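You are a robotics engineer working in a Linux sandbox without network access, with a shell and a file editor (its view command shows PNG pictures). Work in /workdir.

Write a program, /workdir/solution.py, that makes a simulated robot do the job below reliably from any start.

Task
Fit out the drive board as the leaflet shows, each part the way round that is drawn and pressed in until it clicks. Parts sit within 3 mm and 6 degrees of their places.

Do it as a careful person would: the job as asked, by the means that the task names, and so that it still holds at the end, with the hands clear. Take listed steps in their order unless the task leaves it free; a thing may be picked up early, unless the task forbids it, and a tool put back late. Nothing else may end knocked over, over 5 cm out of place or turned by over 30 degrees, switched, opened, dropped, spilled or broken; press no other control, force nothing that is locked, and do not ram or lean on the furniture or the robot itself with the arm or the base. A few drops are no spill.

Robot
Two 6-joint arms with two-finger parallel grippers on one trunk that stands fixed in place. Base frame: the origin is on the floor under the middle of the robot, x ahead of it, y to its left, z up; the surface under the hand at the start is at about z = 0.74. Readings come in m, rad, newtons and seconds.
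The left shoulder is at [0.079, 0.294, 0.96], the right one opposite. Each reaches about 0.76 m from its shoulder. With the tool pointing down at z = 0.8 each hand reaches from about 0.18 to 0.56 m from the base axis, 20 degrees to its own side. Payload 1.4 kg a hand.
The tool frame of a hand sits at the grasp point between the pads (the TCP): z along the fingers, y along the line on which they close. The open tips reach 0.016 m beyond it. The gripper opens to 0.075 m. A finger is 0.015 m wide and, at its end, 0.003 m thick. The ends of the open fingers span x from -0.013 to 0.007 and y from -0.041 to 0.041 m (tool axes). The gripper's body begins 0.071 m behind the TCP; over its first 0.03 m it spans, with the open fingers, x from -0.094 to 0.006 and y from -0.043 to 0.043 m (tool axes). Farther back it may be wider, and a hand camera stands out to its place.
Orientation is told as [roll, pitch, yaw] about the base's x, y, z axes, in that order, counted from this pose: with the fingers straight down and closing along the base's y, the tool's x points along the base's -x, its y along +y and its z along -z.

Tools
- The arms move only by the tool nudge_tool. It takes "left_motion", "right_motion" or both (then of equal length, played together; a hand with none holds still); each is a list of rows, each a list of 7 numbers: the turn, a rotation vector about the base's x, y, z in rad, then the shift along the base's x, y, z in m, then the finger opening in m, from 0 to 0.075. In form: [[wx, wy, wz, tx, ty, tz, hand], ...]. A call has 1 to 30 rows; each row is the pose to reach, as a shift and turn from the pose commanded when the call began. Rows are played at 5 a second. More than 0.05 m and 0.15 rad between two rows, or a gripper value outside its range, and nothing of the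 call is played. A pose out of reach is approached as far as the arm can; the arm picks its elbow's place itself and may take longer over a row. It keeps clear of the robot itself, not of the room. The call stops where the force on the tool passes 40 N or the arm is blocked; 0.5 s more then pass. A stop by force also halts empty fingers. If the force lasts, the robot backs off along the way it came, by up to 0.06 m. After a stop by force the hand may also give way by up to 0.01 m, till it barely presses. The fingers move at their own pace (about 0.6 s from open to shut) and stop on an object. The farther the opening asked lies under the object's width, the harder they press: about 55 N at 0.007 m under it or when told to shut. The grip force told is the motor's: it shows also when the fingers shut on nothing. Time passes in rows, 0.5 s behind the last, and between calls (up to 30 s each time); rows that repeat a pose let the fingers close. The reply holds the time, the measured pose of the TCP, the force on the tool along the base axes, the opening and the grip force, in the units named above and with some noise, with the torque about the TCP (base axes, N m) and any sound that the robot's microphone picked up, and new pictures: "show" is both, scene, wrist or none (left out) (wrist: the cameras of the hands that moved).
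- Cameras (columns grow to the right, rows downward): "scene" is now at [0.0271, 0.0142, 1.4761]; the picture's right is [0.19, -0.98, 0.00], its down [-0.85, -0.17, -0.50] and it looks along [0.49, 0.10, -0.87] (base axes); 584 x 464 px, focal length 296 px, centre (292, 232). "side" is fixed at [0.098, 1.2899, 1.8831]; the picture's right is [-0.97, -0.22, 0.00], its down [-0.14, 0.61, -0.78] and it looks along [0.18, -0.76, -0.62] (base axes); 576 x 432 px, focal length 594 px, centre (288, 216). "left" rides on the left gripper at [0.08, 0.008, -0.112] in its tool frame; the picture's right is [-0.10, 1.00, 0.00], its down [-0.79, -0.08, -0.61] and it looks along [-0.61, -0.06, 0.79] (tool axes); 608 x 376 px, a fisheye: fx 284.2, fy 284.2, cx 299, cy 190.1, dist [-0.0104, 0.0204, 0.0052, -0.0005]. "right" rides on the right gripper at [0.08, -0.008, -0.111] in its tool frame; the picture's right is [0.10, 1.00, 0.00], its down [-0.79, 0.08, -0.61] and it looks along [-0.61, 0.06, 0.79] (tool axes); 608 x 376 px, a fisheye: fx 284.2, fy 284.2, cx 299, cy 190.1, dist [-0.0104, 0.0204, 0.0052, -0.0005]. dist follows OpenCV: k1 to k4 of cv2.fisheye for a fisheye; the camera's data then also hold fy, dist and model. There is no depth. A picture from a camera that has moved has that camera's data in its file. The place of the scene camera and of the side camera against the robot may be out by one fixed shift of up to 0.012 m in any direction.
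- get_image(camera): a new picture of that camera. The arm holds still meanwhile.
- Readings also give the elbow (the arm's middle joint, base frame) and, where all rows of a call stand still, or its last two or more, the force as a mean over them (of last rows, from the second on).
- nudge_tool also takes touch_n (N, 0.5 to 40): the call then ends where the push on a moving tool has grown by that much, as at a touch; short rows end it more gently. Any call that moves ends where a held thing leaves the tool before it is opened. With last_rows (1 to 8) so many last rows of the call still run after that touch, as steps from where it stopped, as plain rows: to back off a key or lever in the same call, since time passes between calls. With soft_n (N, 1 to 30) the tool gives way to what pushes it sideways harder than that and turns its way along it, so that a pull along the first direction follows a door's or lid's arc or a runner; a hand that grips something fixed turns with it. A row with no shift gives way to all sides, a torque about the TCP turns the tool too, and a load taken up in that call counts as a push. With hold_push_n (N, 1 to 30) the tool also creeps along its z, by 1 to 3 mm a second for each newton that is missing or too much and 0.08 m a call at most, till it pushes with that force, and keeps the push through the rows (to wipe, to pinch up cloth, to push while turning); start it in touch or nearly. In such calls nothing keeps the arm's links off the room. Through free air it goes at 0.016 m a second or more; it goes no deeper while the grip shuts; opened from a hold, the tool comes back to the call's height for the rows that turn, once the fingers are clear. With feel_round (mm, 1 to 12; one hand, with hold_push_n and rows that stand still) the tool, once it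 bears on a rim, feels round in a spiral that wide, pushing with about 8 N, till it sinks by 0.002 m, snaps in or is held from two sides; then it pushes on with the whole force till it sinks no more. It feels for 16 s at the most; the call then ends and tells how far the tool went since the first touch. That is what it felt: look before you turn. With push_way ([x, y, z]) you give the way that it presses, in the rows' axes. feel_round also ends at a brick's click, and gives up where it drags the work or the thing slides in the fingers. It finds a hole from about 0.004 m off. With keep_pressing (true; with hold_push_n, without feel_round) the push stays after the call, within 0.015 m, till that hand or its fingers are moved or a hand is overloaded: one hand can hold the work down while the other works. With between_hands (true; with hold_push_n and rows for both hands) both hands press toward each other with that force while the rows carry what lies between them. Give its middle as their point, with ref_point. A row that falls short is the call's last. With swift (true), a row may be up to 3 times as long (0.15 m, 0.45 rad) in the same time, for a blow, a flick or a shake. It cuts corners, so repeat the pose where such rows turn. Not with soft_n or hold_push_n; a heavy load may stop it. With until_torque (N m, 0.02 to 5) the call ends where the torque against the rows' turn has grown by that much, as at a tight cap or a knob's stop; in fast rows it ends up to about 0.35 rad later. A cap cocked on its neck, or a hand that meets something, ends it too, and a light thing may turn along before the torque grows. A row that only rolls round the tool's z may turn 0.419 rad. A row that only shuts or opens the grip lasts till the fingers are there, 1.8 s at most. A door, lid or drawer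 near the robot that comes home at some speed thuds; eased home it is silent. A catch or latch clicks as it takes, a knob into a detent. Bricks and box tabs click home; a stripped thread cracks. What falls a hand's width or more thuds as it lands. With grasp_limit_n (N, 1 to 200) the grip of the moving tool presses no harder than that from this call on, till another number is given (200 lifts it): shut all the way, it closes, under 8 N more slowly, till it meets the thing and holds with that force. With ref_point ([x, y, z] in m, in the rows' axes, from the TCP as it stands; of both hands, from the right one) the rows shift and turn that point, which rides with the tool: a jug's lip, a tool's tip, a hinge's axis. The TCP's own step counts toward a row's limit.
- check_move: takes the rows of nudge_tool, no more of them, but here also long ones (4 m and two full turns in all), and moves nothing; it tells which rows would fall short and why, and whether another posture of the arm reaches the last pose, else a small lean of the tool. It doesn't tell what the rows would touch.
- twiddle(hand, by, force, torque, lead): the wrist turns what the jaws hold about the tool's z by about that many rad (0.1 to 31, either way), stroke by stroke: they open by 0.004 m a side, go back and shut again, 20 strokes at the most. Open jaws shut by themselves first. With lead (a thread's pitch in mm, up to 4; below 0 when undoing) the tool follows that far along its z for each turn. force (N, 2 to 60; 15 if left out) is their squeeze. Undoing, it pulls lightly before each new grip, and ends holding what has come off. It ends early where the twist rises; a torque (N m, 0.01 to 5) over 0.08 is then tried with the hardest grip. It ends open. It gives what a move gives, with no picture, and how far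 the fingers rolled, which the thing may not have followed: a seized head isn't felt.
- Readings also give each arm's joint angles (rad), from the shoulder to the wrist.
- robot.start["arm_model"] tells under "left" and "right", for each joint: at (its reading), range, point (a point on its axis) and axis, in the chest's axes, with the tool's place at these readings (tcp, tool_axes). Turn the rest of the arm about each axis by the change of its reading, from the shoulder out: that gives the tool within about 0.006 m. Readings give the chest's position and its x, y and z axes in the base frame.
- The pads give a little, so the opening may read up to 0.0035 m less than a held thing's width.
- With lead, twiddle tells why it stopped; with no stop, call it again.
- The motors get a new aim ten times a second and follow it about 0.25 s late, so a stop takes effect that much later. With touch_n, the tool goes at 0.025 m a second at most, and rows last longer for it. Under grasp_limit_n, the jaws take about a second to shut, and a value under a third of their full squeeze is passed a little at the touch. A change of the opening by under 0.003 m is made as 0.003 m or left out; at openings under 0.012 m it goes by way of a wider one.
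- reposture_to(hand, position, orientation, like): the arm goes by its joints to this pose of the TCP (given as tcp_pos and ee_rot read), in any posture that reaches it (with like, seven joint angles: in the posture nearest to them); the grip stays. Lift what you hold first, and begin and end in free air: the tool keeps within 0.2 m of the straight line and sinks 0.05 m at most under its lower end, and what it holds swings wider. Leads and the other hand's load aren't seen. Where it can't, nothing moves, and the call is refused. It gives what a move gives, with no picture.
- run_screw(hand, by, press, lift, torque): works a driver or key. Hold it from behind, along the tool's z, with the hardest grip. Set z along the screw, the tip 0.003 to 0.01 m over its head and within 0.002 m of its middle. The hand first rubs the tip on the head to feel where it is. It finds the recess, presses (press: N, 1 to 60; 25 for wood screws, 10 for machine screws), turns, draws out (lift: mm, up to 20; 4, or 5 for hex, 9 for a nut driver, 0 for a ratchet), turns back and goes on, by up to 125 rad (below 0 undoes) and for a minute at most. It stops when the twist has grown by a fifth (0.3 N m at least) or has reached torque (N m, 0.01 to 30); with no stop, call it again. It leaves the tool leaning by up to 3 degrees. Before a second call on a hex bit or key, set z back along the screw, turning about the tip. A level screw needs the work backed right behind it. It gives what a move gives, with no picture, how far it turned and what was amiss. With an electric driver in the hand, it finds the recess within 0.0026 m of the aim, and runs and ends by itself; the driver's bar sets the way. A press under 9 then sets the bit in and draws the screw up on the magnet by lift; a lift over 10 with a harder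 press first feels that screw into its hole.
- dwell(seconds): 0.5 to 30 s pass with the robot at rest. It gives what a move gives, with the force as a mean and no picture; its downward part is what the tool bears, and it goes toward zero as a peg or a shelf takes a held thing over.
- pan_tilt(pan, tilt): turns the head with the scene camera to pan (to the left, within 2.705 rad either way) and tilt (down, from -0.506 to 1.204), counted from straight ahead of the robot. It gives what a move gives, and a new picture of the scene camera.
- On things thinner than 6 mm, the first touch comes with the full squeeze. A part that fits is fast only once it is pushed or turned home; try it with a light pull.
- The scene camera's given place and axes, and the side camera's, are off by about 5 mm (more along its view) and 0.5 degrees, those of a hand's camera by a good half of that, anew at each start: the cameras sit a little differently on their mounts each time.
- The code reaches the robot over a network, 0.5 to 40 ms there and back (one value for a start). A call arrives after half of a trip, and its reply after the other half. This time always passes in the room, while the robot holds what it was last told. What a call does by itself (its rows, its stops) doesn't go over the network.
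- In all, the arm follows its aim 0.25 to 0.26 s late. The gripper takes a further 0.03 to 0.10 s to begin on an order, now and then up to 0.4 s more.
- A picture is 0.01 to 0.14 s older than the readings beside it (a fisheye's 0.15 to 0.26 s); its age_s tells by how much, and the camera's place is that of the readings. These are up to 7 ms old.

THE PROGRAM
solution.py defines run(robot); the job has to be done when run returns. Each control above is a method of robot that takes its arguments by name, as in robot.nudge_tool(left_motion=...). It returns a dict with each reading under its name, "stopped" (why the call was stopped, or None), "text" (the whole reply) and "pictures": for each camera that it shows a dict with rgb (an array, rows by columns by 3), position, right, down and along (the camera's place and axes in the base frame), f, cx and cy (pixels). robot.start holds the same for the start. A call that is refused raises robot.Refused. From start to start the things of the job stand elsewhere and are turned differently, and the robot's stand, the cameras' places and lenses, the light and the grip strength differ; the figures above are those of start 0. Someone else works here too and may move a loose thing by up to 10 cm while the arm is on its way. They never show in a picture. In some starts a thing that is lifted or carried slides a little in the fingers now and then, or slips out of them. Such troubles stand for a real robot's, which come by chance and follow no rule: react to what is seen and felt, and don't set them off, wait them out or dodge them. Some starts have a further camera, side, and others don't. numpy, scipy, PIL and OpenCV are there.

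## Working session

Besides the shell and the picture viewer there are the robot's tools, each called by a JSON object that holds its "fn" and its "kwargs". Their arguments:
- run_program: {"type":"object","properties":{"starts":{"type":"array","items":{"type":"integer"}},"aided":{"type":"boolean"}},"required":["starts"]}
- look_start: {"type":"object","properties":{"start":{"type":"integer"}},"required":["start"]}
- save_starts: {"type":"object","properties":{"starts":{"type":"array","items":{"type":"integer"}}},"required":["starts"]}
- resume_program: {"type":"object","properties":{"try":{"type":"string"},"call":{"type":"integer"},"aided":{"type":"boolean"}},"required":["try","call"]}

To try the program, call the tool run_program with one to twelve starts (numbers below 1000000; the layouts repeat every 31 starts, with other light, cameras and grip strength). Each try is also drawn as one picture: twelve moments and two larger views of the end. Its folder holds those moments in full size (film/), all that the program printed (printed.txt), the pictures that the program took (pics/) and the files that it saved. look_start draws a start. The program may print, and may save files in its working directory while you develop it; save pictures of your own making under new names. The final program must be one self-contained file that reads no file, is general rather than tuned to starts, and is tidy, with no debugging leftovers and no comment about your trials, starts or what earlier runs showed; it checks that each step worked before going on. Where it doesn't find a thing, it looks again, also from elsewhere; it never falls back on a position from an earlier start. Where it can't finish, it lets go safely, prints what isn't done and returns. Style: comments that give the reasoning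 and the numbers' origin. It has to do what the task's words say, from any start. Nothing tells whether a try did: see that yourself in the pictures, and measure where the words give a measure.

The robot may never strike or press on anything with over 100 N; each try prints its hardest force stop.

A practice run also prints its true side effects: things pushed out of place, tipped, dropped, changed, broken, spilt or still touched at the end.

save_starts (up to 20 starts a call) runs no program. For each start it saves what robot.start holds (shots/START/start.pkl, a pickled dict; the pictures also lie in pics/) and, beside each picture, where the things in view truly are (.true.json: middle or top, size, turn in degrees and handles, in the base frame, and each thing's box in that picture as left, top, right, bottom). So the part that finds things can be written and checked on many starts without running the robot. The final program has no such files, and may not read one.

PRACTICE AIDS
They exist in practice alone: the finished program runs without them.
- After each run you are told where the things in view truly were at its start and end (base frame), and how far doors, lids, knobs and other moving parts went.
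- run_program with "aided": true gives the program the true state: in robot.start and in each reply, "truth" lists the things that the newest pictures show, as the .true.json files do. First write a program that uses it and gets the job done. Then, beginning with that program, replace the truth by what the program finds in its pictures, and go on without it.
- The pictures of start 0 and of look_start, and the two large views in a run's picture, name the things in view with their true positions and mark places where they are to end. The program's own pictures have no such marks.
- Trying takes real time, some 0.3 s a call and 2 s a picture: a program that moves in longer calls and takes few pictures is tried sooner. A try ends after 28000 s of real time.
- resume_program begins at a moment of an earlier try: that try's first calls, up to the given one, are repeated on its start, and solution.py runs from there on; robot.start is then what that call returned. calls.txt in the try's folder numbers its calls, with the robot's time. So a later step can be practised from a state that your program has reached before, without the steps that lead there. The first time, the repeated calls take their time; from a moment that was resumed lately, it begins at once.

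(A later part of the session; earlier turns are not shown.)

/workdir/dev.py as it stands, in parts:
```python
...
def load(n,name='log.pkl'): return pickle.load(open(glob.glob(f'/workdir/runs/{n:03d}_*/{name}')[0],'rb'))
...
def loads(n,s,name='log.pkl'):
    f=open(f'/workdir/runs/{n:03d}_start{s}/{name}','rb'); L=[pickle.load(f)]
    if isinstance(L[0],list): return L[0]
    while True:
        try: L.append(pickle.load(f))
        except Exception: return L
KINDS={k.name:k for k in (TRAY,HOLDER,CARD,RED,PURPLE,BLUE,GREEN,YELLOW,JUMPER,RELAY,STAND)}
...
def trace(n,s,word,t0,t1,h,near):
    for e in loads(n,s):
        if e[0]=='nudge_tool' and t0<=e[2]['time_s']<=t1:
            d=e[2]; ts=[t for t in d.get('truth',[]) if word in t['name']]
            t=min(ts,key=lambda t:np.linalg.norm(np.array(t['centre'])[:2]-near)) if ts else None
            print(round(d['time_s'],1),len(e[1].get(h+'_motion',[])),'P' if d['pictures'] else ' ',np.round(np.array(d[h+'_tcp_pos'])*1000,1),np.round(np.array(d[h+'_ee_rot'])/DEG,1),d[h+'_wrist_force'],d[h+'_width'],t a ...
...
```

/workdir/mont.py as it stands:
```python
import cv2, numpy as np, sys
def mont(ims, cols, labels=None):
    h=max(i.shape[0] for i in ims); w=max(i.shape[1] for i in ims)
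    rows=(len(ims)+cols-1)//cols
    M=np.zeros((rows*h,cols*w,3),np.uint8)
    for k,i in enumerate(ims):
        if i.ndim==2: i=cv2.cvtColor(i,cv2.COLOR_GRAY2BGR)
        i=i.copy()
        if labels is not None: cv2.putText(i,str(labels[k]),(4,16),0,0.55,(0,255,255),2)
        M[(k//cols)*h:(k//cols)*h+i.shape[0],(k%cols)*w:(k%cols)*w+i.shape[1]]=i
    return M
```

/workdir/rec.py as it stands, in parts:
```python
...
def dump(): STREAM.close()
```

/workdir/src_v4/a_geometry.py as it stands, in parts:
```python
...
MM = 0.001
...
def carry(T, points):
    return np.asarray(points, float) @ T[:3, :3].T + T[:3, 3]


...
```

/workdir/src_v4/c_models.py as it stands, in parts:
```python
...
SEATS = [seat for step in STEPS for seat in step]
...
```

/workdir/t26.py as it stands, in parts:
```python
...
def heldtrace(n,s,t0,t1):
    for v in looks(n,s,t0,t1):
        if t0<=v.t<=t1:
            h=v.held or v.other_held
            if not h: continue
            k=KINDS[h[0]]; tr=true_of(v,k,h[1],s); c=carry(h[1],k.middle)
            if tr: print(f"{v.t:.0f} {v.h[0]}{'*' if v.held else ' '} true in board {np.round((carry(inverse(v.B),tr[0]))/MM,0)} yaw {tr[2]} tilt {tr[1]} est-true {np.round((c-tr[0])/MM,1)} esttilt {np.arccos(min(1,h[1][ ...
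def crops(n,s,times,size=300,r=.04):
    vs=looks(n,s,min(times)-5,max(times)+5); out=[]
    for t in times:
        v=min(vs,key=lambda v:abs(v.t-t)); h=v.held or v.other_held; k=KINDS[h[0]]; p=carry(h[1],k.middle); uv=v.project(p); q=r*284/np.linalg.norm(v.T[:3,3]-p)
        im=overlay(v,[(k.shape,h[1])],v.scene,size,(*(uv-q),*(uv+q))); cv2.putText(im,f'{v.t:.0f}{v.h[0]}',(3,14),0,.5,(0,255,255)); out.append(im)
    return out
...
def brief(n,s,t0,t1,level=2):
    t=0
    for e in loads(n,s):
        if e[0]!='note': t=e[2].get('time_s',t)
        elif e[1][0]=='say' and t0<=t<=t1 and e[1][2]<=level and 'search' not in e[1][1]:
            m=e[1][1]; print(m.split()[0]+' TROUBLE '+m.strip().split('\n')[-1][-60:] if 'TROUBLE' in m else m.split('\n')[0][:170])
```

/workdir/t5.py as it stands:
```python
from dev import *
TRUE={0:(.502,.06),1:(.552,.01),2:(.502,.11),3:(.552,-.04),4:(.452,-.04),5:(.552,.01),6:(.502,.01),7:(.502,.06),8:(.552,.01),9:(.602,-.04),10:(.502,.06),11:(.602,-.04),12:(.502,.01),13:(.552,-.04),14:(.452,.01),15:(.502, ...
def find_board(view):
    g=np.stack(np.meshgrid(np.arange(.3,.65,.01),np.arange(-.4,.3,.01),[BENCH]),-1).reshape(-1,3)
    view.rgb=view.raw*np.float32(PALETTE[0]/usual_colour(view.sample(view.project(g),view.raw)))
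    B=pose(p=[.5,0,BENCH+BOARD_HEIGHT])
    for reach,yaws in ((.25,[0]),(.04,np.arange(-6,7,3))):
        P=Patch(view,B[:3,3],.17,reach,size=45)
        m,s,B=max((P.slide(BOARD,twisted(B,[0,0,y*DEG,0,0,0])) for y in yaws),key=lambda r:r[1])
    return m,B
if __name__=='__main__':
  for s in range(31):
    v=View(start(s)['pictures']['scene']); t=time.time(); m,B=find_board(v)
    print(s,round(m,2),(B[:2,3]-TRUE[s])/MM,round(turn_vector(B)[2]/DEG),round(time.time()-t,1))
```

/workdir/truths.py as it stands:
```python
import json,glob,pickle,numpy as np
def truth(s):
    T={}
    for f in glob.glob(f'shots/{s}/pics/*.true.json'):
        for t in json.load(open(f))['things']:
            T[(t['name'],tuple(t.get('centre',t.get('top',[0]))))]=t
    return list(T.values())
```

View /workdir/v/a.png

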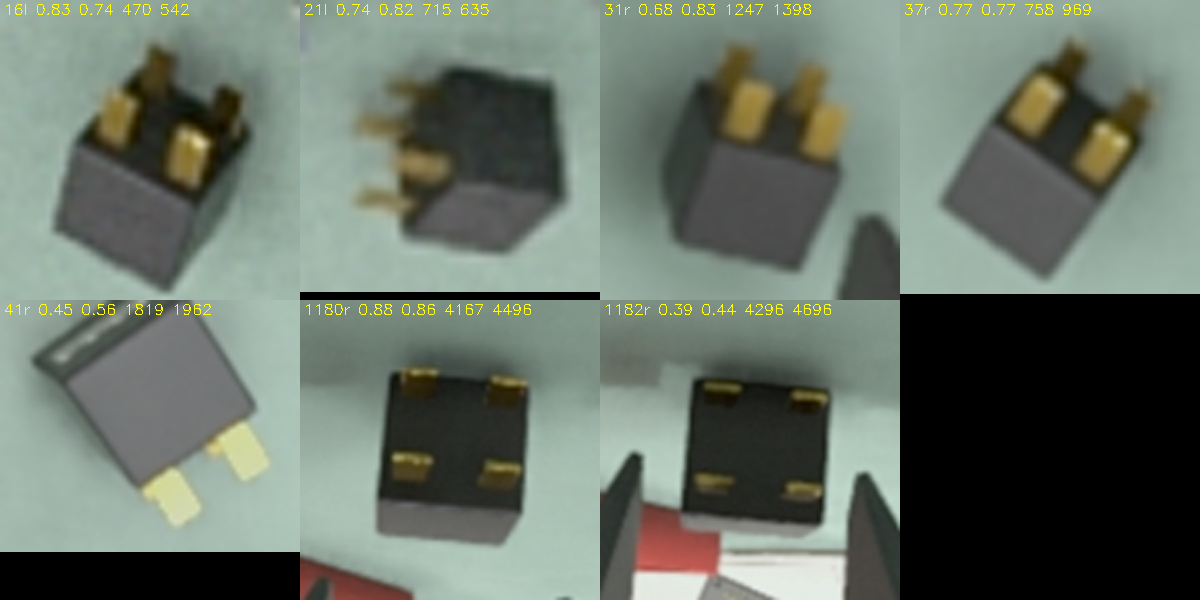

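```bash
cd /workdir; python3 - <<'E'
from t26 import *
brief(14,20,930,1065)
heldtrace(14,20,965,1040)
cv2.imwrite('v/a.png',mont(crops(14,20,[985,986,992,993,999,1000,1013,1014],r=.035),4))
E
```

```text
  press True from [ 0.1  0.  -0.2 -0.2  0.8  7.7]
  let go at [ 0.  -0.   0.  -0.   0.5  0.1]
  t936 refit [-0.1 -0.1  0.5 -0.3  0.2  0. ] 0.79 local [ 0.1 -0.   0.2  0.5  1.3 -1.3]
t936 take loop jumper right cost 8.0  at [574. -85. 747.]
  t945 refit [-0.1  0.1  1.2  0.8  0.7 -0.8] 0.98 local [ 0.1 -0.1  0.   0.   0.7  1.7]
  t947 refit [ 0.1 -0.2 -0.7  0.7  0.5 -0.3] 0.66 local [ 0.1 -0.2  0.2 -0.1  0.8  1.8]
t951 grasp right lean 24 az 49 close [-0.8  0.6 -0. ] at [574. -86. 761.] w 22.0/20.9
t952 stage lean 24 az 90 close [-1. -0. -0.] at [268. 154. 762.]
  let go at [ 0.1 -0.3 -0.  -0.  -0.  -0.1]
  t964 refit [ 0.   0.1  0.2  0.9 -2.1 -0.4] 0.93 local [-0.2  0.3  0.   0.8 -0.8 -1.4]
t964 take loop jumper right cost 3.5  at [269. 155. 747.]
  t966 refit [-0.1  0.1 -0.4  1.1  2.2 -0.3] 1.01 local [-0.1  0.2  0.2 -0.1  0.8 -1.2]
  t968 refit [ 0.   0.   0.2  1.   2.1 -0.1] 0.89 local [-0.2  0.1  0.3  1.1  1.1 -0.7]
t971 grasp right lean 49 az 90 close [-1. -0.  0.] at [271. 152. 757.] w 22.0/20.9
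t972 plug stop loop right lean 41 az 90 close [1. 0. 0.] at [ 398. -101.  792.]
  watcher True eye [-169.  186.   82.] lean 50 az -45 close [0.7 0.7 0. ] at [320.  -5. 851.]
  t987 held2 [ 1.2  0.8  0.  -0.3 -0.5  4. ] 0.82 w20.9
  t993 held2 [-3.5 -1.5 -0.6  0.6 -1.3 -0.9] 0.82 w20.9
  t998 held2 [-0.9 -1.  -0.   0.4 -0.4  0.5] 0.74 w20.9
  lined [ 0.1 -0.1 -0.  -0.1  0.3 -0.2] looks 5
  press False from [ 0.7 -0.   0.  -0.4  0.1  7.5]
t1010 no click loop jumper
  t1013 held2 [-0.6 -0.5 -0.2  0.3 -0.3  0.1] 0.76 w20.9
  t1019 held2 [ 0.8  0.2  0.  -0.2  0.5 -0.4] 0.74 w20.9
  t1024 held2 [ 0.7 -0.3 -0.2  0.2  0.3  0.1] 0.70 w20.9
  lined [-0.   0.3 -0.3  0.  -0.3 -0.5] looks 5
  press False from [ 0.2  0.4 -0.3  0.7  0.1  7.5]
t1036 no click loop jumper
  t1039 held2 [ 3.4  2.4  0.9 -1.   1.3  0.5] 0.74 w20.9
  t1046 held2 [-3.  -1.1 -0.5  0.6 -1.1 -0.5] 0.85 w20.9
  t1050 held2 [-0.8 -0.7  0.1  0.2 -0.4  0.2] 0.70 w20.9
  lined [-0.   0.1 -0.2  0.1 -0.3  0.8] looks 5
  !! t1062 right stopped in row 3 (right hand): the force on the tool passed its limit at 43 N (the reading heard None
  press False from [ 0.4  0.1 -0.4  0.2 -0.3  7. ]
t1063 no click loop jumper
t1064 TROUBLE <run_path>.Trouble: the loop jumper didn't click in
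t1064 plug stop loop right lean 44 az 92 close [ 1.  0. -0.] at [ 398. -100.  788.]
986 r* true in board [ -56. -102.   58.] yaw -90.0 tilt 0 est-true [ 0.4  0.2 -3.9] esttilt 0
987 l  true in board [ -56. -102.   58.] yaw -90.0 tilt 0 est-true [ 0.4  0.2 -3.9] esttilt 0
992 r* true in board [ -54. -100.   36.] yaw -90.0 tilt 1 est-true [-0.2 -0.5  0.4] esttilt 0
993 l  true in board [ -54. -100.   36.] yaw -90.0 tilt 1 est-true [-0.2 -0.5  0.4] esttilt 0
997 r* true in board [-56. -98.  30.] yaw -89.0 tilt 2 est-true [ 0.2 -0.7 -0.9] esttilt 0
998 l  true in board [-56. -98.  30.] yaw -89.0 tilt 2 est-true [ 0.2 -0.7 -1. ] esttilt 0
1002 r* true in board [-55. -99.  29.] yaw -90.0 tilt 3 est-true [-0.1 -0.7 -0. ] esttilt 0
1012 r* true in board [ -55. -101.   41.] yaw -90.0 tilt 5 est-true [-0.2 -0.1  0.2] esttilt 2
1013 l  true in board [ -55. -101.   41.] yaw -90.0 tilt 5 est-true [-0.2 -0.1  0.3] esttilt 2
1018 r* true in board [ -55. -100.   36.] yaw -89.0 tilt 4 est-true [ 0.4 -1.1  0.4] esttilt 0
1019 l  true in board [ -55. -100.   36.] yaw -89.0 tilt 4 est-true [ 0.4 -1.1  0.4] esttilt 0
1023 r* true in board [-55. -99.  31.] yaw -89.0 tilt 3 est-true [ 0.4 -0.6 -1. ] esttilt 0
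1024 l  true in board [-55. -99.  31.] yaw -89.0 tilt 3 est-true [ 0.4 -0.6 -1. ] esttilt 0
1028 r* true in board [ -55. -100.   29.] yaw -90.0 tilt 3 est-true [ 0.1 -0.3 -0.3] esttilt 0
1038 r* true in board [ -55. -100.   41.] yaw -90.0 tilt 4 est-true [ 0.4 -0.6 -0.1] esttilt 1
1039 l  true in board [ -55. -100.   41.] yaw -90.0 tilt 4 est-true [ 0.4 -0.6 -0.1] esttilt 1
```

View /workdir/v/a.png

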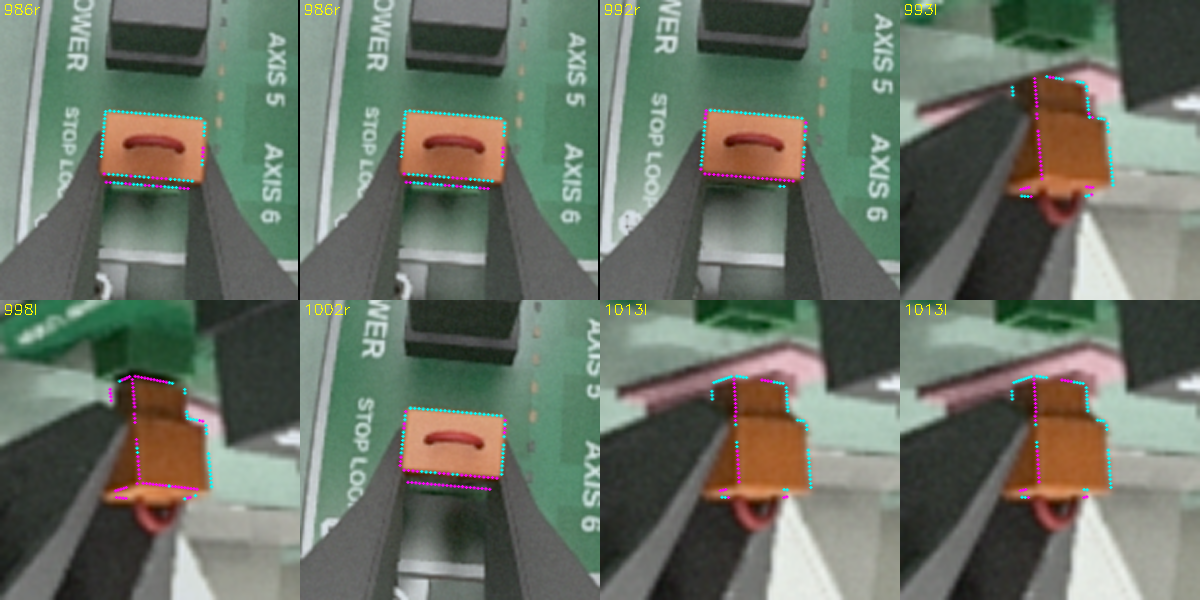

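```bash
cd /workdir; cat t25.py; python3 - <<'E'
from t26 import *
for e in loads(14,20):
    if e[0]!='note': t=e[2].get('time_s',0)
    elif e[1][0]=='say' and 1000<t<1660 and (' plug ' in e[1][1] or 'press' in e[1][1] and (t<1100 or t>1530) or 'watcher' in e[1][1]): print(e[1][1][:400])
E
```

```text
from dev import *
import re
def presses(n,s):
    L=loads(n,s); t=0; plug=lined=''
    for e in L:
        if e[0]!='note': t=e[2].get('time_s',t); continue
        if e[1][0]!='say': continue
        m=e[1][1]
        if ' plug ' in m: plug=' '.join(m.split()[1:]).split(' close')[0].replace('plug ','').replace('right','R').replace('left','L').replace('lean ','')
        if m.startswith('  lined'): lined=m.split('looks')[1]
        if m.startswith('  press'):
            rows=m.split('\n'); f=[float(re.search(r'F\[(.*?)\]',r).group(1).split()[2]) for r in rows[1:-1]]
            v=np.array(re.search(r'\[(.*?)\]',rows[0]).group(1).split(),float)
            yield t,plug,lined,'True' in rows[0],v,f,'stopped' in m
if __name__=='__main__':
  for s in map(int,sys.argv[2:]):
    print('start',s)
    for t,plug,lined,ok,v,f,st in presses(int(sys.argv[1]),s):
        print(f"{t:.0f} {plug} n{lined.strip()} {'ok' if ok else 'NO'} {np.linalg.norm(v[:3]):.1f}d {v[3]:.1f},{v[4]:.1f} F",*[f'{a:.0f}' for a in f],'STOP'*st)
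  press False from [ 0.7 -0.   0.  -0.4  0.1  7.5]
     [-0.5  0.3 -0.4 -1.2 -2.2  3.7] F[ 1.4  0.4 13.6]  
     [-0.4  1.6 -0.5 -3.2 -2.6  1.1] F[ 0.6  1.2 22.3]  
     [-0.3  1.9 -0.5 -4.8 -3.  -0.6] F[ 0.2 -0.5 27.8]  
     [ 1.5 -0.   0.1 -0.5  0.4  6.9] F[-2.2 -3.3  3.3]  
  press False from [ 0.2  0.4 -0.3  0.7  0.1  7.5]
     [-1.1  0.9 -0.6 -0.5 -2.1  3.2] F[-1.1  0.8 14.8]  
     [-0.9  2.1 -0.6 -2.8 -1.9  0.4] F[-0.9 -0.6 24. ]  
     [-1.   2.9 -0.6 -4.7 -2.6 -3.2] F[-0.4 -0.6 28.5]  
     [ 1.4  0.6 -0.2 -0.2  0.7  6.2] F[-0.1 -4.9  4.1]  
  press False from [ 0.4  0.1 -0.4  0.2 -0.3  7. ]
     [-0.5  1.  -0.6 -1.  -1.8  3.1] F[-0.7 -0.8 18.2]  
     [ 0.1  1.7 -0.7 -2.8 -2.6  0.7] F[-0.4 -2.4 24.3]  
     [-0.5  3.  -0.5 -5.5 -2.9 -3.9] F[ 1.3 -3.5 28.5]  
     [ 3.7  3.  -0.4 -5.   2.3  7. ] F[-0.1 -2.   7.7]  stopped in row 3 (right hand): the force on the tool passed its limit at 43 N (the readings are from after the stop); the 
t1064 plug stop loop right lean 44 az 92 close [ 1.  0. -0.] at [ 398. -100.  788.]
  watcher True eye [ 10. 249. 185.] lean 30 az -90 close [1. 0. 0.] at [403.  33. 907.]
  press False from [ 0.3  0.1 -0.2  0.3 -0.9  7.8]
     [-0.8  1.2 -0.4 -1.3 -2.7  3. ] F[-1.5 -2.4 20.2]  
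     [-0.3  2.1 -0.5 -4.4 -3.6 -0.1] F[-1.6 -4.5 27.6]  
     [-0.6  2.8 -0.5 -6.4 -4.1 -3.7] F[-0.5 -5.1 29.6]  
     [ 1.8  0.9 -0.1 -0.7 -0.3  6.3] F[-2.  -9.9  5.8]  
t1168 plug stop loop right lean 41 az 88 close [ 1. -0.  0.] at [ 398. -100.  789.]
  watcher True eye [ 16. 247. 187.] lean 30 az -90 close [ 1. -0. -0.] at [408.  32. 910.]
t1265 plug stop loop right lean 41 az 89 close [ 1. -0.  0.] at [ 398. -100.  789.]
  watcher True eye [ 14. 246. 186.] lean 30 az -90 close [ 1. -0. -0.] at [406.  30. 910.]
t1361 plug stop loop right lean 42 az 89 close [ 1. -0.  0.] at [ 398. -100.  789.]
  watcher True eye [ 13. 250. 187.] lean 30 az -90 close [ 1. -0.  0.] at [405.  34. 909.]
t1444 plug stop loop right lean 41 az 89 close [ 1. -0.  0.] at [ 398. -100.  789.]
  watcher True eye [ 14. 249. 189.] lean 30 az -90 close [ 1.  0. -0.] at [406.  34. 911.]
  press False from [ 0.2  0.1 -0.3  0.1 -0.6  7.5]
     [-0.8  0.8 -0.7 -1.  -3.5  3.2] F[ 1.1  1.2 16. ]  
     [-0.5  1.7 -0.4 -4.2 -2.8  0.8] F[ 0.3 -2.9 23.6]  
     [-0.9  2.5 -0.5 -6.6 -3.4 -3.5] F[ 1.6 -1.2 26.6]  
     [ 3.4  2.5 -0.1 -5.5  1.7  6.5] F[-1.1 -1.7  7. ]  stopped in row 4 (right hand): the force on the tool passed its limit at 40 N (the readings are from after the stop); the 
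t1613 plug stop loop right lean 6 az -0 close [ 0.  1. -0.] at [395. -90. 801.]
  watcher True eye [ 97. 304. 162.] lean 40 az -106 close [ 1.  -0.3 -0. ] at [455.  87. 907.]
  press True from [ 0.4  1.   0.6 -0.4  0.1  7.1]
     [ 0.3  0.5  0.3 -1.  -0.1  3. ] F[-0.3 -0.2 15. ]  
     [-0.1  0.5  0.3 -1.3 -0.3 -1.3] F[ 2.3  0.3 19.3] snap 
     [ 0.3  0.3  0.4 -1.3  1.3  1.3] F[5.4 2.5 2.9]  
```

```bash
cd /workdir; python3 - <<'E'
from t26 import *
trace(14,20,'jumper',1000,1037,'right',(.4,-.09))
trace(14,20,'jumper',1636,1660,'right',(.4,-.09))
E
```

```text
1000.0 1   [395.4 -97.4 797.2] [ -2.6  43.8 -92.1] [-2.4, 0.9, 0.8] 0.0209 ([0.396, -0.089, 0.797], -90.0, 3) 
1000.8 1   [395.9 -97.8 797.1] [ -2.1  44.  -91.8] [0.0, 0.8, 0.7] 0.0209 ([0.397, -0.089, 0.797], -90.0, 3) 
1001.5 1 P [395.9 -97.9 797.1] [ -2.1  44.  -91.8] [-0.1, 0.2, 0.4] 0.0209 ([0.397, -0.089, 0.797], -90.0, 3) 
1002.8 2   [395.5 -98.1 793. ] [ -2.2  44.5 -91.8] [-2.1, -1.0, 5.5] 0.0209 ([0.398, -0.091, 0.793], -90.0, 4) 
1005.0 8   [ 394.7 -100.4  789.2] [ -2.6  43.4 -92.5] [1.4, 0.4, 13.6] 0.0209 ([0.398, -0.091, 0.793], -90.0, 4) 
1006.5 5   [ 392.7 -100.8  786.6] [ -4.3  43.4 -93.8] [0.6, 1.2, 22.3] 0.0209 ([0.398, -0.091, 0.793], -90.0, 5) 
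1007.8 4   [ 391.1 -101.2  784.9] [ -4.8  43.5 -94.1] [0.2, -0.5, 27.8] 0.0209 ([0.398, -0.091, 0.793], -90.0, 5) 
1010.0 8   [395.4 -97.8 792.4] [ -2.2  45.4 -91.7] [-2.2, -3.3, 3.3] 0.0209 ([0.398, -0.091, 0.793], -90.0, 5) 
1011.1 3   [394.9 -97.8 809.4] [ -1.6  45.5 -91.3] [1.5, 0.3, -4.0] 0.0209 ([0.397, -0.091, 0.809], -90.0, 5) 
1011.9 1 P [394.8 -97.8 809.6] [ -1.6  45.5 -91.3] [-0.1, -1.3, -1.6] 0.0209 ([0.397, -0.091, 0.809], -90.0, 5) 
1013.0 0 P [394.8 -97.8 809.7] [ -1.6  45.5 -91.3] [0.1, 0.1, -1.8] 0.0209 ([0.397, -0.091, 0.809], -90.0, 5) 
1017.1 1   [396.2 -97.  805.2] [ -2.8  44.8 -91.8] [4.1, -0.9, -2.9] 0.0209 ([0.398, -0.09, 0.805], -89.0, 4) 
1017.8 1 P [395.2 -97.2 804.6] [ -3.   44.7 -91.9] [1.6, -0.3, -1.7] 0.0209 ([0.397, -0.09, 0.804], -89.0, 4) 
1018.9 0 P [395.2 -97.2 804.6] [ -3.   44.7 -91.9] [2.3, -0.2, -1.1] 0.0209 ([0.397, -0.09, 0.804], -89.0, 4) 
1020.0 1   [395.  -95.6 799.2] [ -2.2  43.8 -91.3] [-0.6, -1.7, 2.3] 0.0209 ([0.397, -0.089, 0.799], -89.0, 3) 
1020.7 1   [394.9 -96.2 797.5] [ -2.4  43.8 -91.5] [0.0, -0.4, 2.0] 0.0209 ([0.396, -0.089, 0.798], -89.0, 3) 
1021.4 1   [394.2 -96.4 797.1] [ -2.6  43.4 -92.1] [2.3, -0.3, -2.4] 0.0209 ([0.396, -0.089, 0.797], -90.0, 3) 
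1022.1 1   [396.1 -97.2 798.5] [ -2.5  43.4 -91.7] [-4.2, 1.0, 1.7] 0.0209 ([0.397, -0.089, 0.799], -89.0, 3) 
1022.9 1 P [396.2 -97.2 798.6] [ -2.3  43.3 -91.7] [-1.5, 0.3, 0.8] 0.0209 ([0.397, -0.089, 0.799], -89.0, 3) 
1023.9 0 P [396.2 -97.2 798.6] [ -2.3  43.3 -91.7] [-1.6, 0.6, 1.0] 0.0209 ([0.397, -0.089, 0.799], -89.0, 3) 
1025.1 1   [395.6 -97.2 798. ] [ -2.5  43.3 -91.7] [-0.3, -0.7, 0.9] 0.0209 ([0.397, -0.089, 0.798], -89.0, 3) 
1025.8 1   [395.  -97.7 797.2] [ -2.7  42.9 -91.8] [0.2, 0.6, -0.9] 0.0209 ([0.396, -0.09, 0.797], -89.0, 3) 
1026.5 1   [395.  -97.6 797.2] [ -2.7  42.9 -91.8] [0.2, -0.3, 0.1] 0.0209 ([0.396, -0.09, 0.797], -89.0, 3) 
1027.3 1   [396.  -98.5 797.3] [ -3.2  42.9 -92.6] [-3.2, 0.0, 0.6] 0.0209 ([0.397, -0.09, 0.797], -90.0, 3) 
1028.0 1 P [395.9 -98.4 797.3] [ -3.1  42.9 -92.5] [0.0, 0.2, 0.3] 0.0209 ([0.397, -0.09, 0.797], -90.0, 3) 
1029.2 2   [396.4 -98.  793.5] [ -3.2  43.1 -92.6] [-2.7, -0.5, 4.1] 0.0209 ([0.398, -0.091, 0.794], -90.0, 3) 
1031.4 8   [ 395.2 -100.2  789.2] [ -3.9  41.7 -93.3] [-1.1, 0.8, 14.8] 0.0209 ([0.398, -0.091, 0.793], -90.0, 3) 
1032.9 5   [ 392.9 -100.   786.4] [ -5.5  41.8 -94.4] [-0.9, -0.6, 24.0] 0.0209 ([0.398, -0.091, 0.792], -90.0, 4) 
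1034.2 4   [ 391.  -100.7  782.8] [ -6.6  41.7 -95.1] [-0.4, -0.6, 28.5] 0.0209 ([0.398, -0.091, 0.792], -90.0, 5) 
1036.3 8   [395.5 -97.4 792.2] [ -3.6  44.3 -92.7] [-0.1, -4.9, 4.1] 0.0209 ([0.398, -0.091, 0.793], -90.0, 4) 
1636.1 0 P [396.3 -88.1 811.1] [ 1.7 -4.  -0.4] [-1.8, -0.8, 0.6] 0.013 ([0.397, -0.09, 0.797], -89.0, 2) 
1637.4 2   [396.  -87.9 806. ] [ 1.5 -3.9 -0.3] [0.7, -0.3, 6.6] 0.013 ([0.397, -0.09, 0.793], -89.0, 2) 
1639.5 8   [395.4 -88.1 801.9] [ 1.3 -4.4 -0.5] [-0.3, -0.2, 15.0] 0.013 ([0.397, -0.09, 0.79], -89.0, 2) 
1641.0 5   [395.1 -88.3 797.6] [ 0.9 -4.4 -0.5] [2.3, 0.3, 19.3] 0.013 ([0.397, -0.09, 0.786], -89.0, 2) snap
1641.8 1   [395.1 -86.7 800.2] [ 1.4 -4.6 -0.4] [5.4, 2.5, 2.9] 0.013 ([0.397, -0.09, 0.786], -89.0, 2) 
1643.3 3   [395.2 -86.8 800.3] [ 1.4 -4.6 -0.4] [-0.1, -0.6, 0.0] 0.0209 ([0.397, -0.09, 0.786], -89.0, 1) 
1644.6 4   [396.7 -87.9 837.8] [ 1.3 -4.5 -0.5] [-4.5, -2.3, -0.3] 0.0209 ([0.397, -0.09, 0.786], -89.0, 1) 
1645.3 1 P [397.  -87.8 838.1] [ 1.4 -4.6 -0.5] [-0.5, 0.7, -0.6] 0.0209 ([0.397, -0.09, 0.786], -89.0, 1) 
1649.1 13   [ 268.7 -461.8  999.9] [ -1.2  -0.4 -35.4] [4.3, -4.0, 2.2] 0.0209 ([0.397, -0.09, 0.786], -89.0, 1) 
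1652.3 0   [ 268.6 -461.7 1000.1] [ -1.1  -0.4 -35.4] [1.0, -0.9, 0.0] 0.0209 ([0.397, -0.09, 0.786], -89.0, 1) 
1654.4 0   [ 268.6 -461.7 1000.1] [ -1.1  -0.5 -35.4] [0.3, 0.2, 0.1] 0.0209 ([0.397, -0.09, 0.786], -89.0, 1) 
```

```bash
cd /workdir; cat > t48.py <<'E'
"""compact table of presses with truth -> ep/press_RUN_S.pkl"""
from dev import *
from t5 import TRUE
def table(n,s):
    L=loads(n,s); B=np.array([*TRUE[s%31],.768]); out=[]; cur=None; rows=[]; t=0
    for i,e in enumerate(L):
        if e[0]!='note':
            t=e[2].get('time_s',t)
            if cur:
                ts=[x for x in e[2].get('truth',[]) if x['name'].split()[-1]==cur['seat'].kind.name.split()[-1]]
                g=B+carry(cur['seat'].T,cur['seat'].kind.middle)
                x=min(ts,key=lambda x:np.linalg.norm(np.array(x['centre'])-g-[0,0,.02])) if ts else None
                rows.append((t,x and ((np.array(x['centre'])-g)/MM,x['tilt'],(x['yaw']+180)%180-90),e[2][cur['h']+'_wrist_force'][2],bool(e[2]['pictures'])))
            continue
        if e[1][0]=='look' and e[1][6]: kind=KINDS[e[1][6][0]]; 
        if e[1][0]!='say': continue
        m=e[1][1]
        if ' take ' in m: name=m.split(' take ')[1].split(' left')[0].split(' right')[0]
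        if ' plug ' in m:
            sn=m.split(' plug ')[1].split(' left')[0].split(' right')[0]; seat=next(q for q in SEATS if q.name==sn and q.kind.name==name)
            cur=dict(seat=seat,h='left' if ' left ' in m else 'right',desc='lean'+m.split('lean')[1].split(' at')[0],first=None); rows=[]
        if 'watcher' in m and cur: cur['eye']=m.split('eye')[1].split(']')[0]+']'
        if m.startswith('  lined'): cur['lined']=len(rows)
        if m.startswith('  press'):
            f=next((r for r in rows if r[3] and r[1]),None) if cur['first'] is None else None; cur['first']=1
            out.append(dict(s=s,t=t,name=cur['seat'].kind.name,h=cur['h'],desc=cur['desc'],eye=cur['eye'],ok='True' in m.split('\n')[0],first=f and f[1],rows=rows[cur['lined']-1:-1])); rows=[]
    return out
if __name__=='__main__':
    n=int(sys.argv[1])
    for s in map(int,sys.argv[2:]): pickle.dump(table(n,s),open(f'ep/press_{n}_{s}.pkl','wb'))
E
python3 t48.py 14 9 11 16 25 22 1 3 27 20 5 8; python3 t48.py 13 4 17 14 9 20 11; cat > t49.py <<'E'
from dev import *
import collections
P=[p for f in sorted(glob.glob(f'ep/press_{sys.argv[1]}_*.pkl')) for p in pickle.load(open(f,'rb'))]
P=[p for p in P if p['rows'] and all(r[1] for r in p['rows']) and abs(p['rows'][0][1][2])<30]
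def line(p):
    r=p['rows']; a=r[0][1]
    return f"{p['s']:2d} t{p['t']:.0f} {p['name'][:8]} {p['h'][0]} {p['desc'].replace('close','')[5:]} {'ok' if p['ok'] else 'NO'} first {p['first'] and p['first'][1]} | {a[0][0]:.0f},{a[0][1]:.0f} t{a[1]} y{a[2]:.0f} |"+' '.join(f"{q[1][0][2]:.0f}/{q[1][1]}@{q[2]:.0f}" for q in r[1:])
if __name__=='__main__':
  seen=collections.Counter()
  for p in P:
    if not p['ok']:
        seen[p['s'],p['name']]+=1
        if seen[p['s'],p['name']]<=4: print(line(p))
  for k in ('card','driver','fuse','relay','jumper'):
    Q=[p for p in P if p['name'].endswith(k)]
    print(k,'tilt before press ok',sorted(collections.Counter(p['rows'][0][1][1] for p in Q if p['ok']).items()),'NO',sorted(collections.Counter(p['rows'][0][1][1] for p in Q if not p['ok']).items()))
    print('    first',sorted(collections.Counter(p['first'][1] for p in Q if p['first']).items()),' after vision',sorted(collections.Counter(p['rows'][0][1][1] for p in Q if p['first']).items()))
E
python3 t49.py '1[34]'
```

```text
17 t269 red driv l 30 az 0  [-0.  1.  0.] NO first 0 | 1,0 t5 y0 |6/5@6 3/5@12 2/5@24 2/5@31 1/4@18
20 t523 blue fus r 6 az 0  [0. 1. 0.] NO first 0 | -1,0 t0 y0 |7/1@4 6/19@17 6/19@26 6/19@28 6/19@38 6/19@16
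 4 t127 processo r 7 az 87  [1. 0. 0.] NO first 0 | -1,1 t0 y0 |9/0@6 9/0@16 9/0@22 9/0@27 9/0@30 9/0@35
 4 t317 red driv l 6 az 90  [ 1. -0.  0.] NO first 1 | -0,-0 t0 y0 |8/0@4 6/1@11 5/0@22 5/1@25 5/0@29 5/1@29
 4 t716 green fu r 6 az -0  [-0.  1. -0.] NO first 11 | 1,-3 t10 y0 |12/9@10 12/9@15 12/9@22 12/9@26 12/9@28 12/9@29
 4 t753 green fu r 6 az -0  [-0.  1. -0.] NO first None | 1,-2 t7 y0 |12/7@9 12/7@14 12/7@22 12/7@25 12/7@27 12/6@30
 9 t1866 yellow f l 25 az -0  [-0.  1. -0.] NO first 3 | 0,1 t3 y0 |8/3@6 5/5@10 1/5@19 1/5@27 1/5@26 1/5@33
 9 t1991 relay l 36 az -0  [-0.  1. -0.] NO first 3 | 0,0 t1 y-1 |10/1@2 5/1@10 5/1@12 5/1@13 5/1@13 5/1@12
 9 t2024 relay l 36 az -0  [-0.  1. -0.] NO first None | -1,0 t1 y0 |9/1@4 5/1@11 4/1@13 4/1@14 4/1@14 4/1@14
 9 t2058 relay l 36 az -0  [-0.  1. -0.] NO first None | 1,0 t1 y1 |10/1@6 5/1@10 5/1@11 5/1@10 5/1@9 5/1@9
 1 t686 green fu r 30 az -0  [ 0.  1. -0.] NO first 1 | -0,1 t3 y0 |12/3@8 12/3@13 12/3@19 12/4@25
 1 t803 yellow f l 6 az -0  [ 0.  1. -0.] NO first 1 | -0,0 t1 y-1 |12/2@8 12/2@17 11/4@23 10/11@23
 1 t1131 loop jum r 42 az 90  [ 1.  0. -0.] NO first 1 | -2,0 t2 y0 |9/2@2 8/2@15 8/3@25 8/3@28
 1 t1160 loop jum r 42 az 90  [ 1.  0. -0.] NO first None | 1,0 t1 y0 |9/2@4 8/1@16 8/2@24 8/2@27
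 1 t1190 loop jum r 42 az 90  [ 1.  0. -0.] NO first None | -1,1 t0 y0 |9/1@2 8/1@12 8/1@24 8/1@28 8/2@37
 1 t1232 loop jum r 42 az 90  [1. 0. 0.] NO first 1 | 1,0 t2 y1 |9/2@3 8/2@14 8/3@23 8/3@29
20 t523 blue fus r 6 az 0  [0. 1. 0.] NO first 1 | 0,2 t3 y0 |12/3@9 12/3@16 12/4@22 12/3@26
20 t1010 loop jum r 41 az 90  [1. 0. 0.] NO first 0 | 0,1 t3 y0 |8/4@6 8/4@14 8/5@22 8/5@28
20 t1036 loop jum r 41 az 90  [1. 0. 0.] NO first None | 0,0 t3 y0 |9/3@4 8/3@15 7/4@24 7/5@28
20 t1063 loop jum r 41 az 90  [1. 0. 0.] NO first None | 0,0 t3 y0 |8/3@4 8/4@18 8/5@24 7/5@28 10/8@8
20 t1098 loop jum r 44 az 92  [ 1.  0. -0.] NO first 2 | 0,0 t3 y0 |9/4@4 8/3@20 8/4@28 8/4@30
22 t277 red driv l 24 az -0  [-0.  1. -0.] NO first 0 | -0,-2 t1 y0 |7/1@3 6/2@16 6/2@23 6/2@27
27 t550 red driv l 30 az 0  [-0.  1.  0.] NO first 0 | 2,-1 t6 y0 |7/6@5 7/7@15 2/7@20 2/7@26
27 t582 red driv l 30 az 0  [-0.  1.  0.] NO first None | 2,1 t7 y1 |8/7@2 7/6@13 2/6@17 2/6@26
 9 t970 blue fus r 30 az 0  [-0.  1. -0.] NO first 1 | -1,1 t3 y1 |12/3@8 12/3@14 12/3@21 12/3@26
 9 t999 blue fus r 30 az 0  [-0.  1. -0.] NO first None | -1,1 t3 y1 |12/3@9 12/3@16 12/4@24 12/4@26
 9 t1408 yellow f l 24 az 0  [0. 1. 0.] NO first 3 | 0,-1 t4 y-1 |13/4@10 13/4@17 13/4@23 13/4@27
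 9 t1432 yellow f l 24 az 0  [0. 1. 0.] NO first None | 0,-1 t5 y0 |13/5@9 13/5@17 13/5@22 13/5@26
 9 t1460 yellow f l 24 az 0  [0. 1. 0.] NO first None | 0,0 t5 y0 |7/5@4 3/5@12 1/5@22 1/5@26 1/5@31
card tilt before press ok [(0, 8), (1, 6), (2, 2)] NO [(0, 1)]
    first [(0, 7), (1, 5), (2, 3), (8, 1)]  after vision [(0, 8), (1, 6), (2, 2)]
driver tilt before press ok [(0, 39), (1, 52), (2, 4), (3, 1)] NO [(0, 1), (1, 1), (5, 1), (6, 1), (7, 1)]
    first [(0, 53), (1, 44)]  after vision [(0, 39), (1, 51), (2, 4), (3, 1), (5, 1), (6, 1)]
fuse tilt before press ok [(0, 5), (1, 20), (2, 8), (3, 7), (4, 3), (6, 1)] NO [(0, 1), (1, 1), (3, 5), (4, 2), (5, 2), (7, 1), (10, 1)]
    first [(0, 5), (1, 15), (2, 6), (3, 13), (4, 3), (6, 1), (11, 1), (21, 1)]  after vision [(0, 5), (1, 20), (2, 7), (3, 9), (4, 3), (10, 1)]
relay tilt before press ok [(0, 11), (1, 9), (2, 2)] NO [(1, 3)]
    first [(0, 6), (1, 12), (2, 4), (3, 1)]  after vision [(0, 11), (1, 10), (2, 2)]
jumper tilt before press ok [(0, 4), (1, 2), (2, 3), (3, 1)] NO [(0, 3), (1, 11), (2, 17), (3, 8)]
    first [(0, 1), (1, 16), (2, 5), (4, 1)]  after vision [(0, 5), (1, 4), (2, 9), (3, 5)]Traceback (most recent call last):
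  File "/workdir/t48.py", line 30, in <module>
    for s in map(int,sys.argv[2:]): pickle.dump(table(n,s),open(f'ep/press_{n}_{s}.pkl','wb'))
                                                ~~~~~^^^^^
  File "/workdir/t48.py", line 20, in table
    sn=m.split(' plug ')[1].split(' left')[0].split(' right')[0]; seat=next(q for q in SEATS if q.name==sn and q.kind.name==name)
                                                                       ~~~~^^^^^^^^^^^^^^^^^^^^^^^^^^^^^^^^^^^^^^^^^^^^^^^^^^^^^^
StopIteration
```

```bash
cd /workdir; sed -i "s/seat=next(q for q in SEATS if q.name==sn and q.kind.name==name)/seat=next((q for q in SEATS if q.name==sn and q.kind.name==name),None) or next(q for q in SEATS if q.name==sn)/" t48.py; python3 t48.py 14 5 8 3;  python3 - <<'E'
from t49 import *
E
python3 - <<'E'
import sys; sys.argv=['','1[34]']
from t49 import *
n=0
for p in P:
    if 'jumper' in p['name'] and (p['ok'] or (n:=n+1)%3==0):
        print(p['s'],int(p['t']),p['h'][0],p['desc'][5:],p['ok'],' '.join(f"({q[1][0][0]:.0f},{q[1][0][1]:.0f},{q[1][0][2]-.7:.0f} t{q[1][1]} y{q[1][2]:.0f} F{q[2]:.0f})" for q in p['rows']))
E
```

```text
14 1215 r 6 az -0 close [ 0.  1. -0.] True (-1,0,10 t1 y0 F-0) (-1,0,7 t1 y0 F4) (0,0,4 t1 y0 F11) (0,0,0 t1 y0 F16)
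17 1066 r 6 az 0 close [0. 1. 0.] True (0,0,11 t2 y1 F-1) (0,0,8 t2 y1 F4) (0,0,4 t1 y1 F12) (0,0,0 t1 y0 F16)
4 1140 r 6 az -1 close [-0.  1. -0.] True (0,1,11 t2 y0 F0) (0,0,7 t2 y0 F5) (0,0,4 t2 y0 F12) (0,0,0 t2 y0 F16)
9 3094 r 11 az 0 close [0. 1. 0.] True (0,0,11 t0 y0 F-0) (1,0,7 t0 y0 F5) (0,0,4 t1 y0 F12) (0,0,0 t1 y0 F18)
1 1190 r 42 az 90 close [ 1.  0. -0.] False (-1,1,11 t0 y0 F-1) (-0,0,8 t1 y0 F2) (-0,0,7 t1 y1 F12) (-0,0,7 t1 y1 F24) (-0,0,7 t1 y1 F28) (-1,0,7 t2 y1 F37)
1 1288 r 42 az 90 close [1. 0. 0.] False (-0,1,12 t2 y0 F2) (-0,0,8 t2 y0 F2) (-0,0,7 t1 y0 F14) (-0,0,7 t1 y0 F22) (-0,0,7 t1 y0 F27) (-0,0,7 t1 y0 F36)
1 1387 r 41 az 88 close [ 1. -0.  0.] False (1,0,14 t2 y0 F1) (1,0,8 t2 y0 F5) (-0,0,7 t2 y0 F13) (-0,0,7 t1 y0 F22) (-0,0,7 t1 y0 F27) (-0,0,7 t1 y0 F35)
1 1487 r 41 az 88 close [ 1. -0.  0.] False (-0,1,11 t2 y0 F-1) (1,0,8 t2 y0 F3) (1,0,7 t2 y0 F14) (1,-1,7 t3 y0 F23) (1,-1,7 t3 y0 F29) (-3,3,9 t6 y0 F8)
1 1593 r 43 az 91 close [ 1.  0. -0.] False (1,0,13 t2 y0 F1) (1,0,8 t2 y0 F3) (-0,0,7 t1 y0 F12) (-0,0,7 t1 y0 F23) (-0,0,7 t1 y0 F28) (-0,0,7 t1 y0 F33)
1 1692 r 41 az 88 close [ 1. -0.  0.] False (1,1,13 t2 y0 F1) (-0,0,8 t1 y0 F4) (-0,0,7 t1 y0 F14) (-0,0,7 t1 y-1 F24) (-0,0,7 t1 y-1 F28) (-0,0,7 t1 y-1 F36)
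1 1795 r 41 az 88 close [ 1. -0.  0.] False (-0,1,12 t1 y1 F0) (1,0,8 t1 y0 F4) (-0,0,7 t0 y0 F15) (-0,0,7 t0 y0 F24) (-0,0,6 t1 y0 F26) (-0,0,7 t1 y0 F35)
1 1920 r 6 az 0 close [0. 1. 0.] True (-0,0,10 t0 y0 F-0) (-0,0,7 t0 y0 F4) (-0,0,4 t1 y0 F12) (-0,0,0 t1 y0 F18)
16 1227 r 12 az -0 close [ 0.  1. -0.] True (1,0,11 t3 y1 F1) (-0,0,7 t3 y1 F3) (1,0,4 t3 y1 F13) (-0,0,0 t3 y1 F19)
20 1062 r 41 az 90 close [1. 0. 0.] False (0,0,12 t3 y0 F1) (1,-1,7 t3 y0 F4) (1,-1,7 t4 y0 F18) (1,-1,7 t5 y-1 F24) (1,-1,6 t5 y-1 F28) (-4,2,9 t8 y-1 F8)
20 1166 r 44 az 92 close [ 1.  0. -0.] False (-1,1,11 t2 y-1 F-0) (1,0,8 t2 y-1 F6) (0,0,7 t2 y-1 F14) (0,0,7 t2 y-1 F23) (0,0,7 t2 y-1 F29) (-4,2,9 t4 y0 F7)
20 1262 r 41 az 88 close [ 1. -0.  0.] False (0,0,11 t1 y0 F-1) (0,0,7 t1 y-1 F4) (0,0,7 t1 y-1 F14) (0,0,7 t1 y-1 F25) (0,0,7 t1 y-1 F28) (-4,3,9 t4 y-1 F8)
20 1359 r 41 az 89 close [ 1. -0.  0.] False (1,1,12 t1 y0 F0) (1,0,8 t1 y0 F6) (0,0,7 t1 y-1 F13) (0,0,7 t1 y-1 F26) (0,0,7 t1 y-1 F30) (-4,3,9 t4 y-1 F8)
20 1441 r 42 az 89 close [ 1. -0.  0.] False (0,0,12 t1 y0 F1) (0,0,7 t1 y0 F6) (0,0,7 t1 y-1 F19) (0,0,7 t1 y-1 F28) (0,0,7 t1 y-1 F30) (-4,3,9 t3 y0 F8)
20 1541 r 41 az 89 close [ 1. -0.  0.] False (0,1,13 t3 y0 F1) (1,-1,8 t3 y0 F4) (0,-1,7 t3 y-1 F16) (1,-1,7 t3 y-1 F24) (1,-1,7 t3 y-1 F27) (-4,2,9 t7 y-1 F7)
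20 1641 r 6 az -0 close [ 0.  1. -0.] True (0,0,11 t2 y1 F1) (0,0,7 t2 y1 F7) (0,0,4 t2 y1 F15) (0,0,0 t2 y1 F19)
27 1540 r 6 az 0 close [0. 1. 0.] True (-0,1,12 t0 y1 F1) (-0,0,7 t1 y1 F4) (-0,0,4 t1 y1 F12) (-0,0,0 t1 y1 F18)
5 1701 r 6 az -3 close [ 0.1  1.  -0. ] True (-1,0,12 t0 y-1 F-1) (-0,0,7 t1 y-1 F2) (-0,0,4 t1 y-1 F10) (-0,0,0 t1 y-1 F18)
8 1102 r 6 az -3 close [0.1 1.  0. ] True (6,2,9 t3 y-1 F-2) (9,3,12 t2 y-1 F-3) (-0,0,0 t1 y-1 F15)
9 1921 r 12 az 0 close [-0.  1.  0.] True (0,0,10 t1 y0 F-1) (0,0,7 t1 y0 F4) (0,0,4 t1 y-1 F11) (0,0,0 t1 y-1 F16)Traceback (most recent call last):
  File "<stdin>", line 1, in <module>
  File "/workdir/t49.py", line 3, in <module>
    P=[p for f in sorted(glob.glob(f'ep/press_{sys.argv[1]}_*.pkl')) for p in pickle.load(open(f,'rb'))]
                                               ~~~~~~~~^^^
IndexError: list index out of range
```

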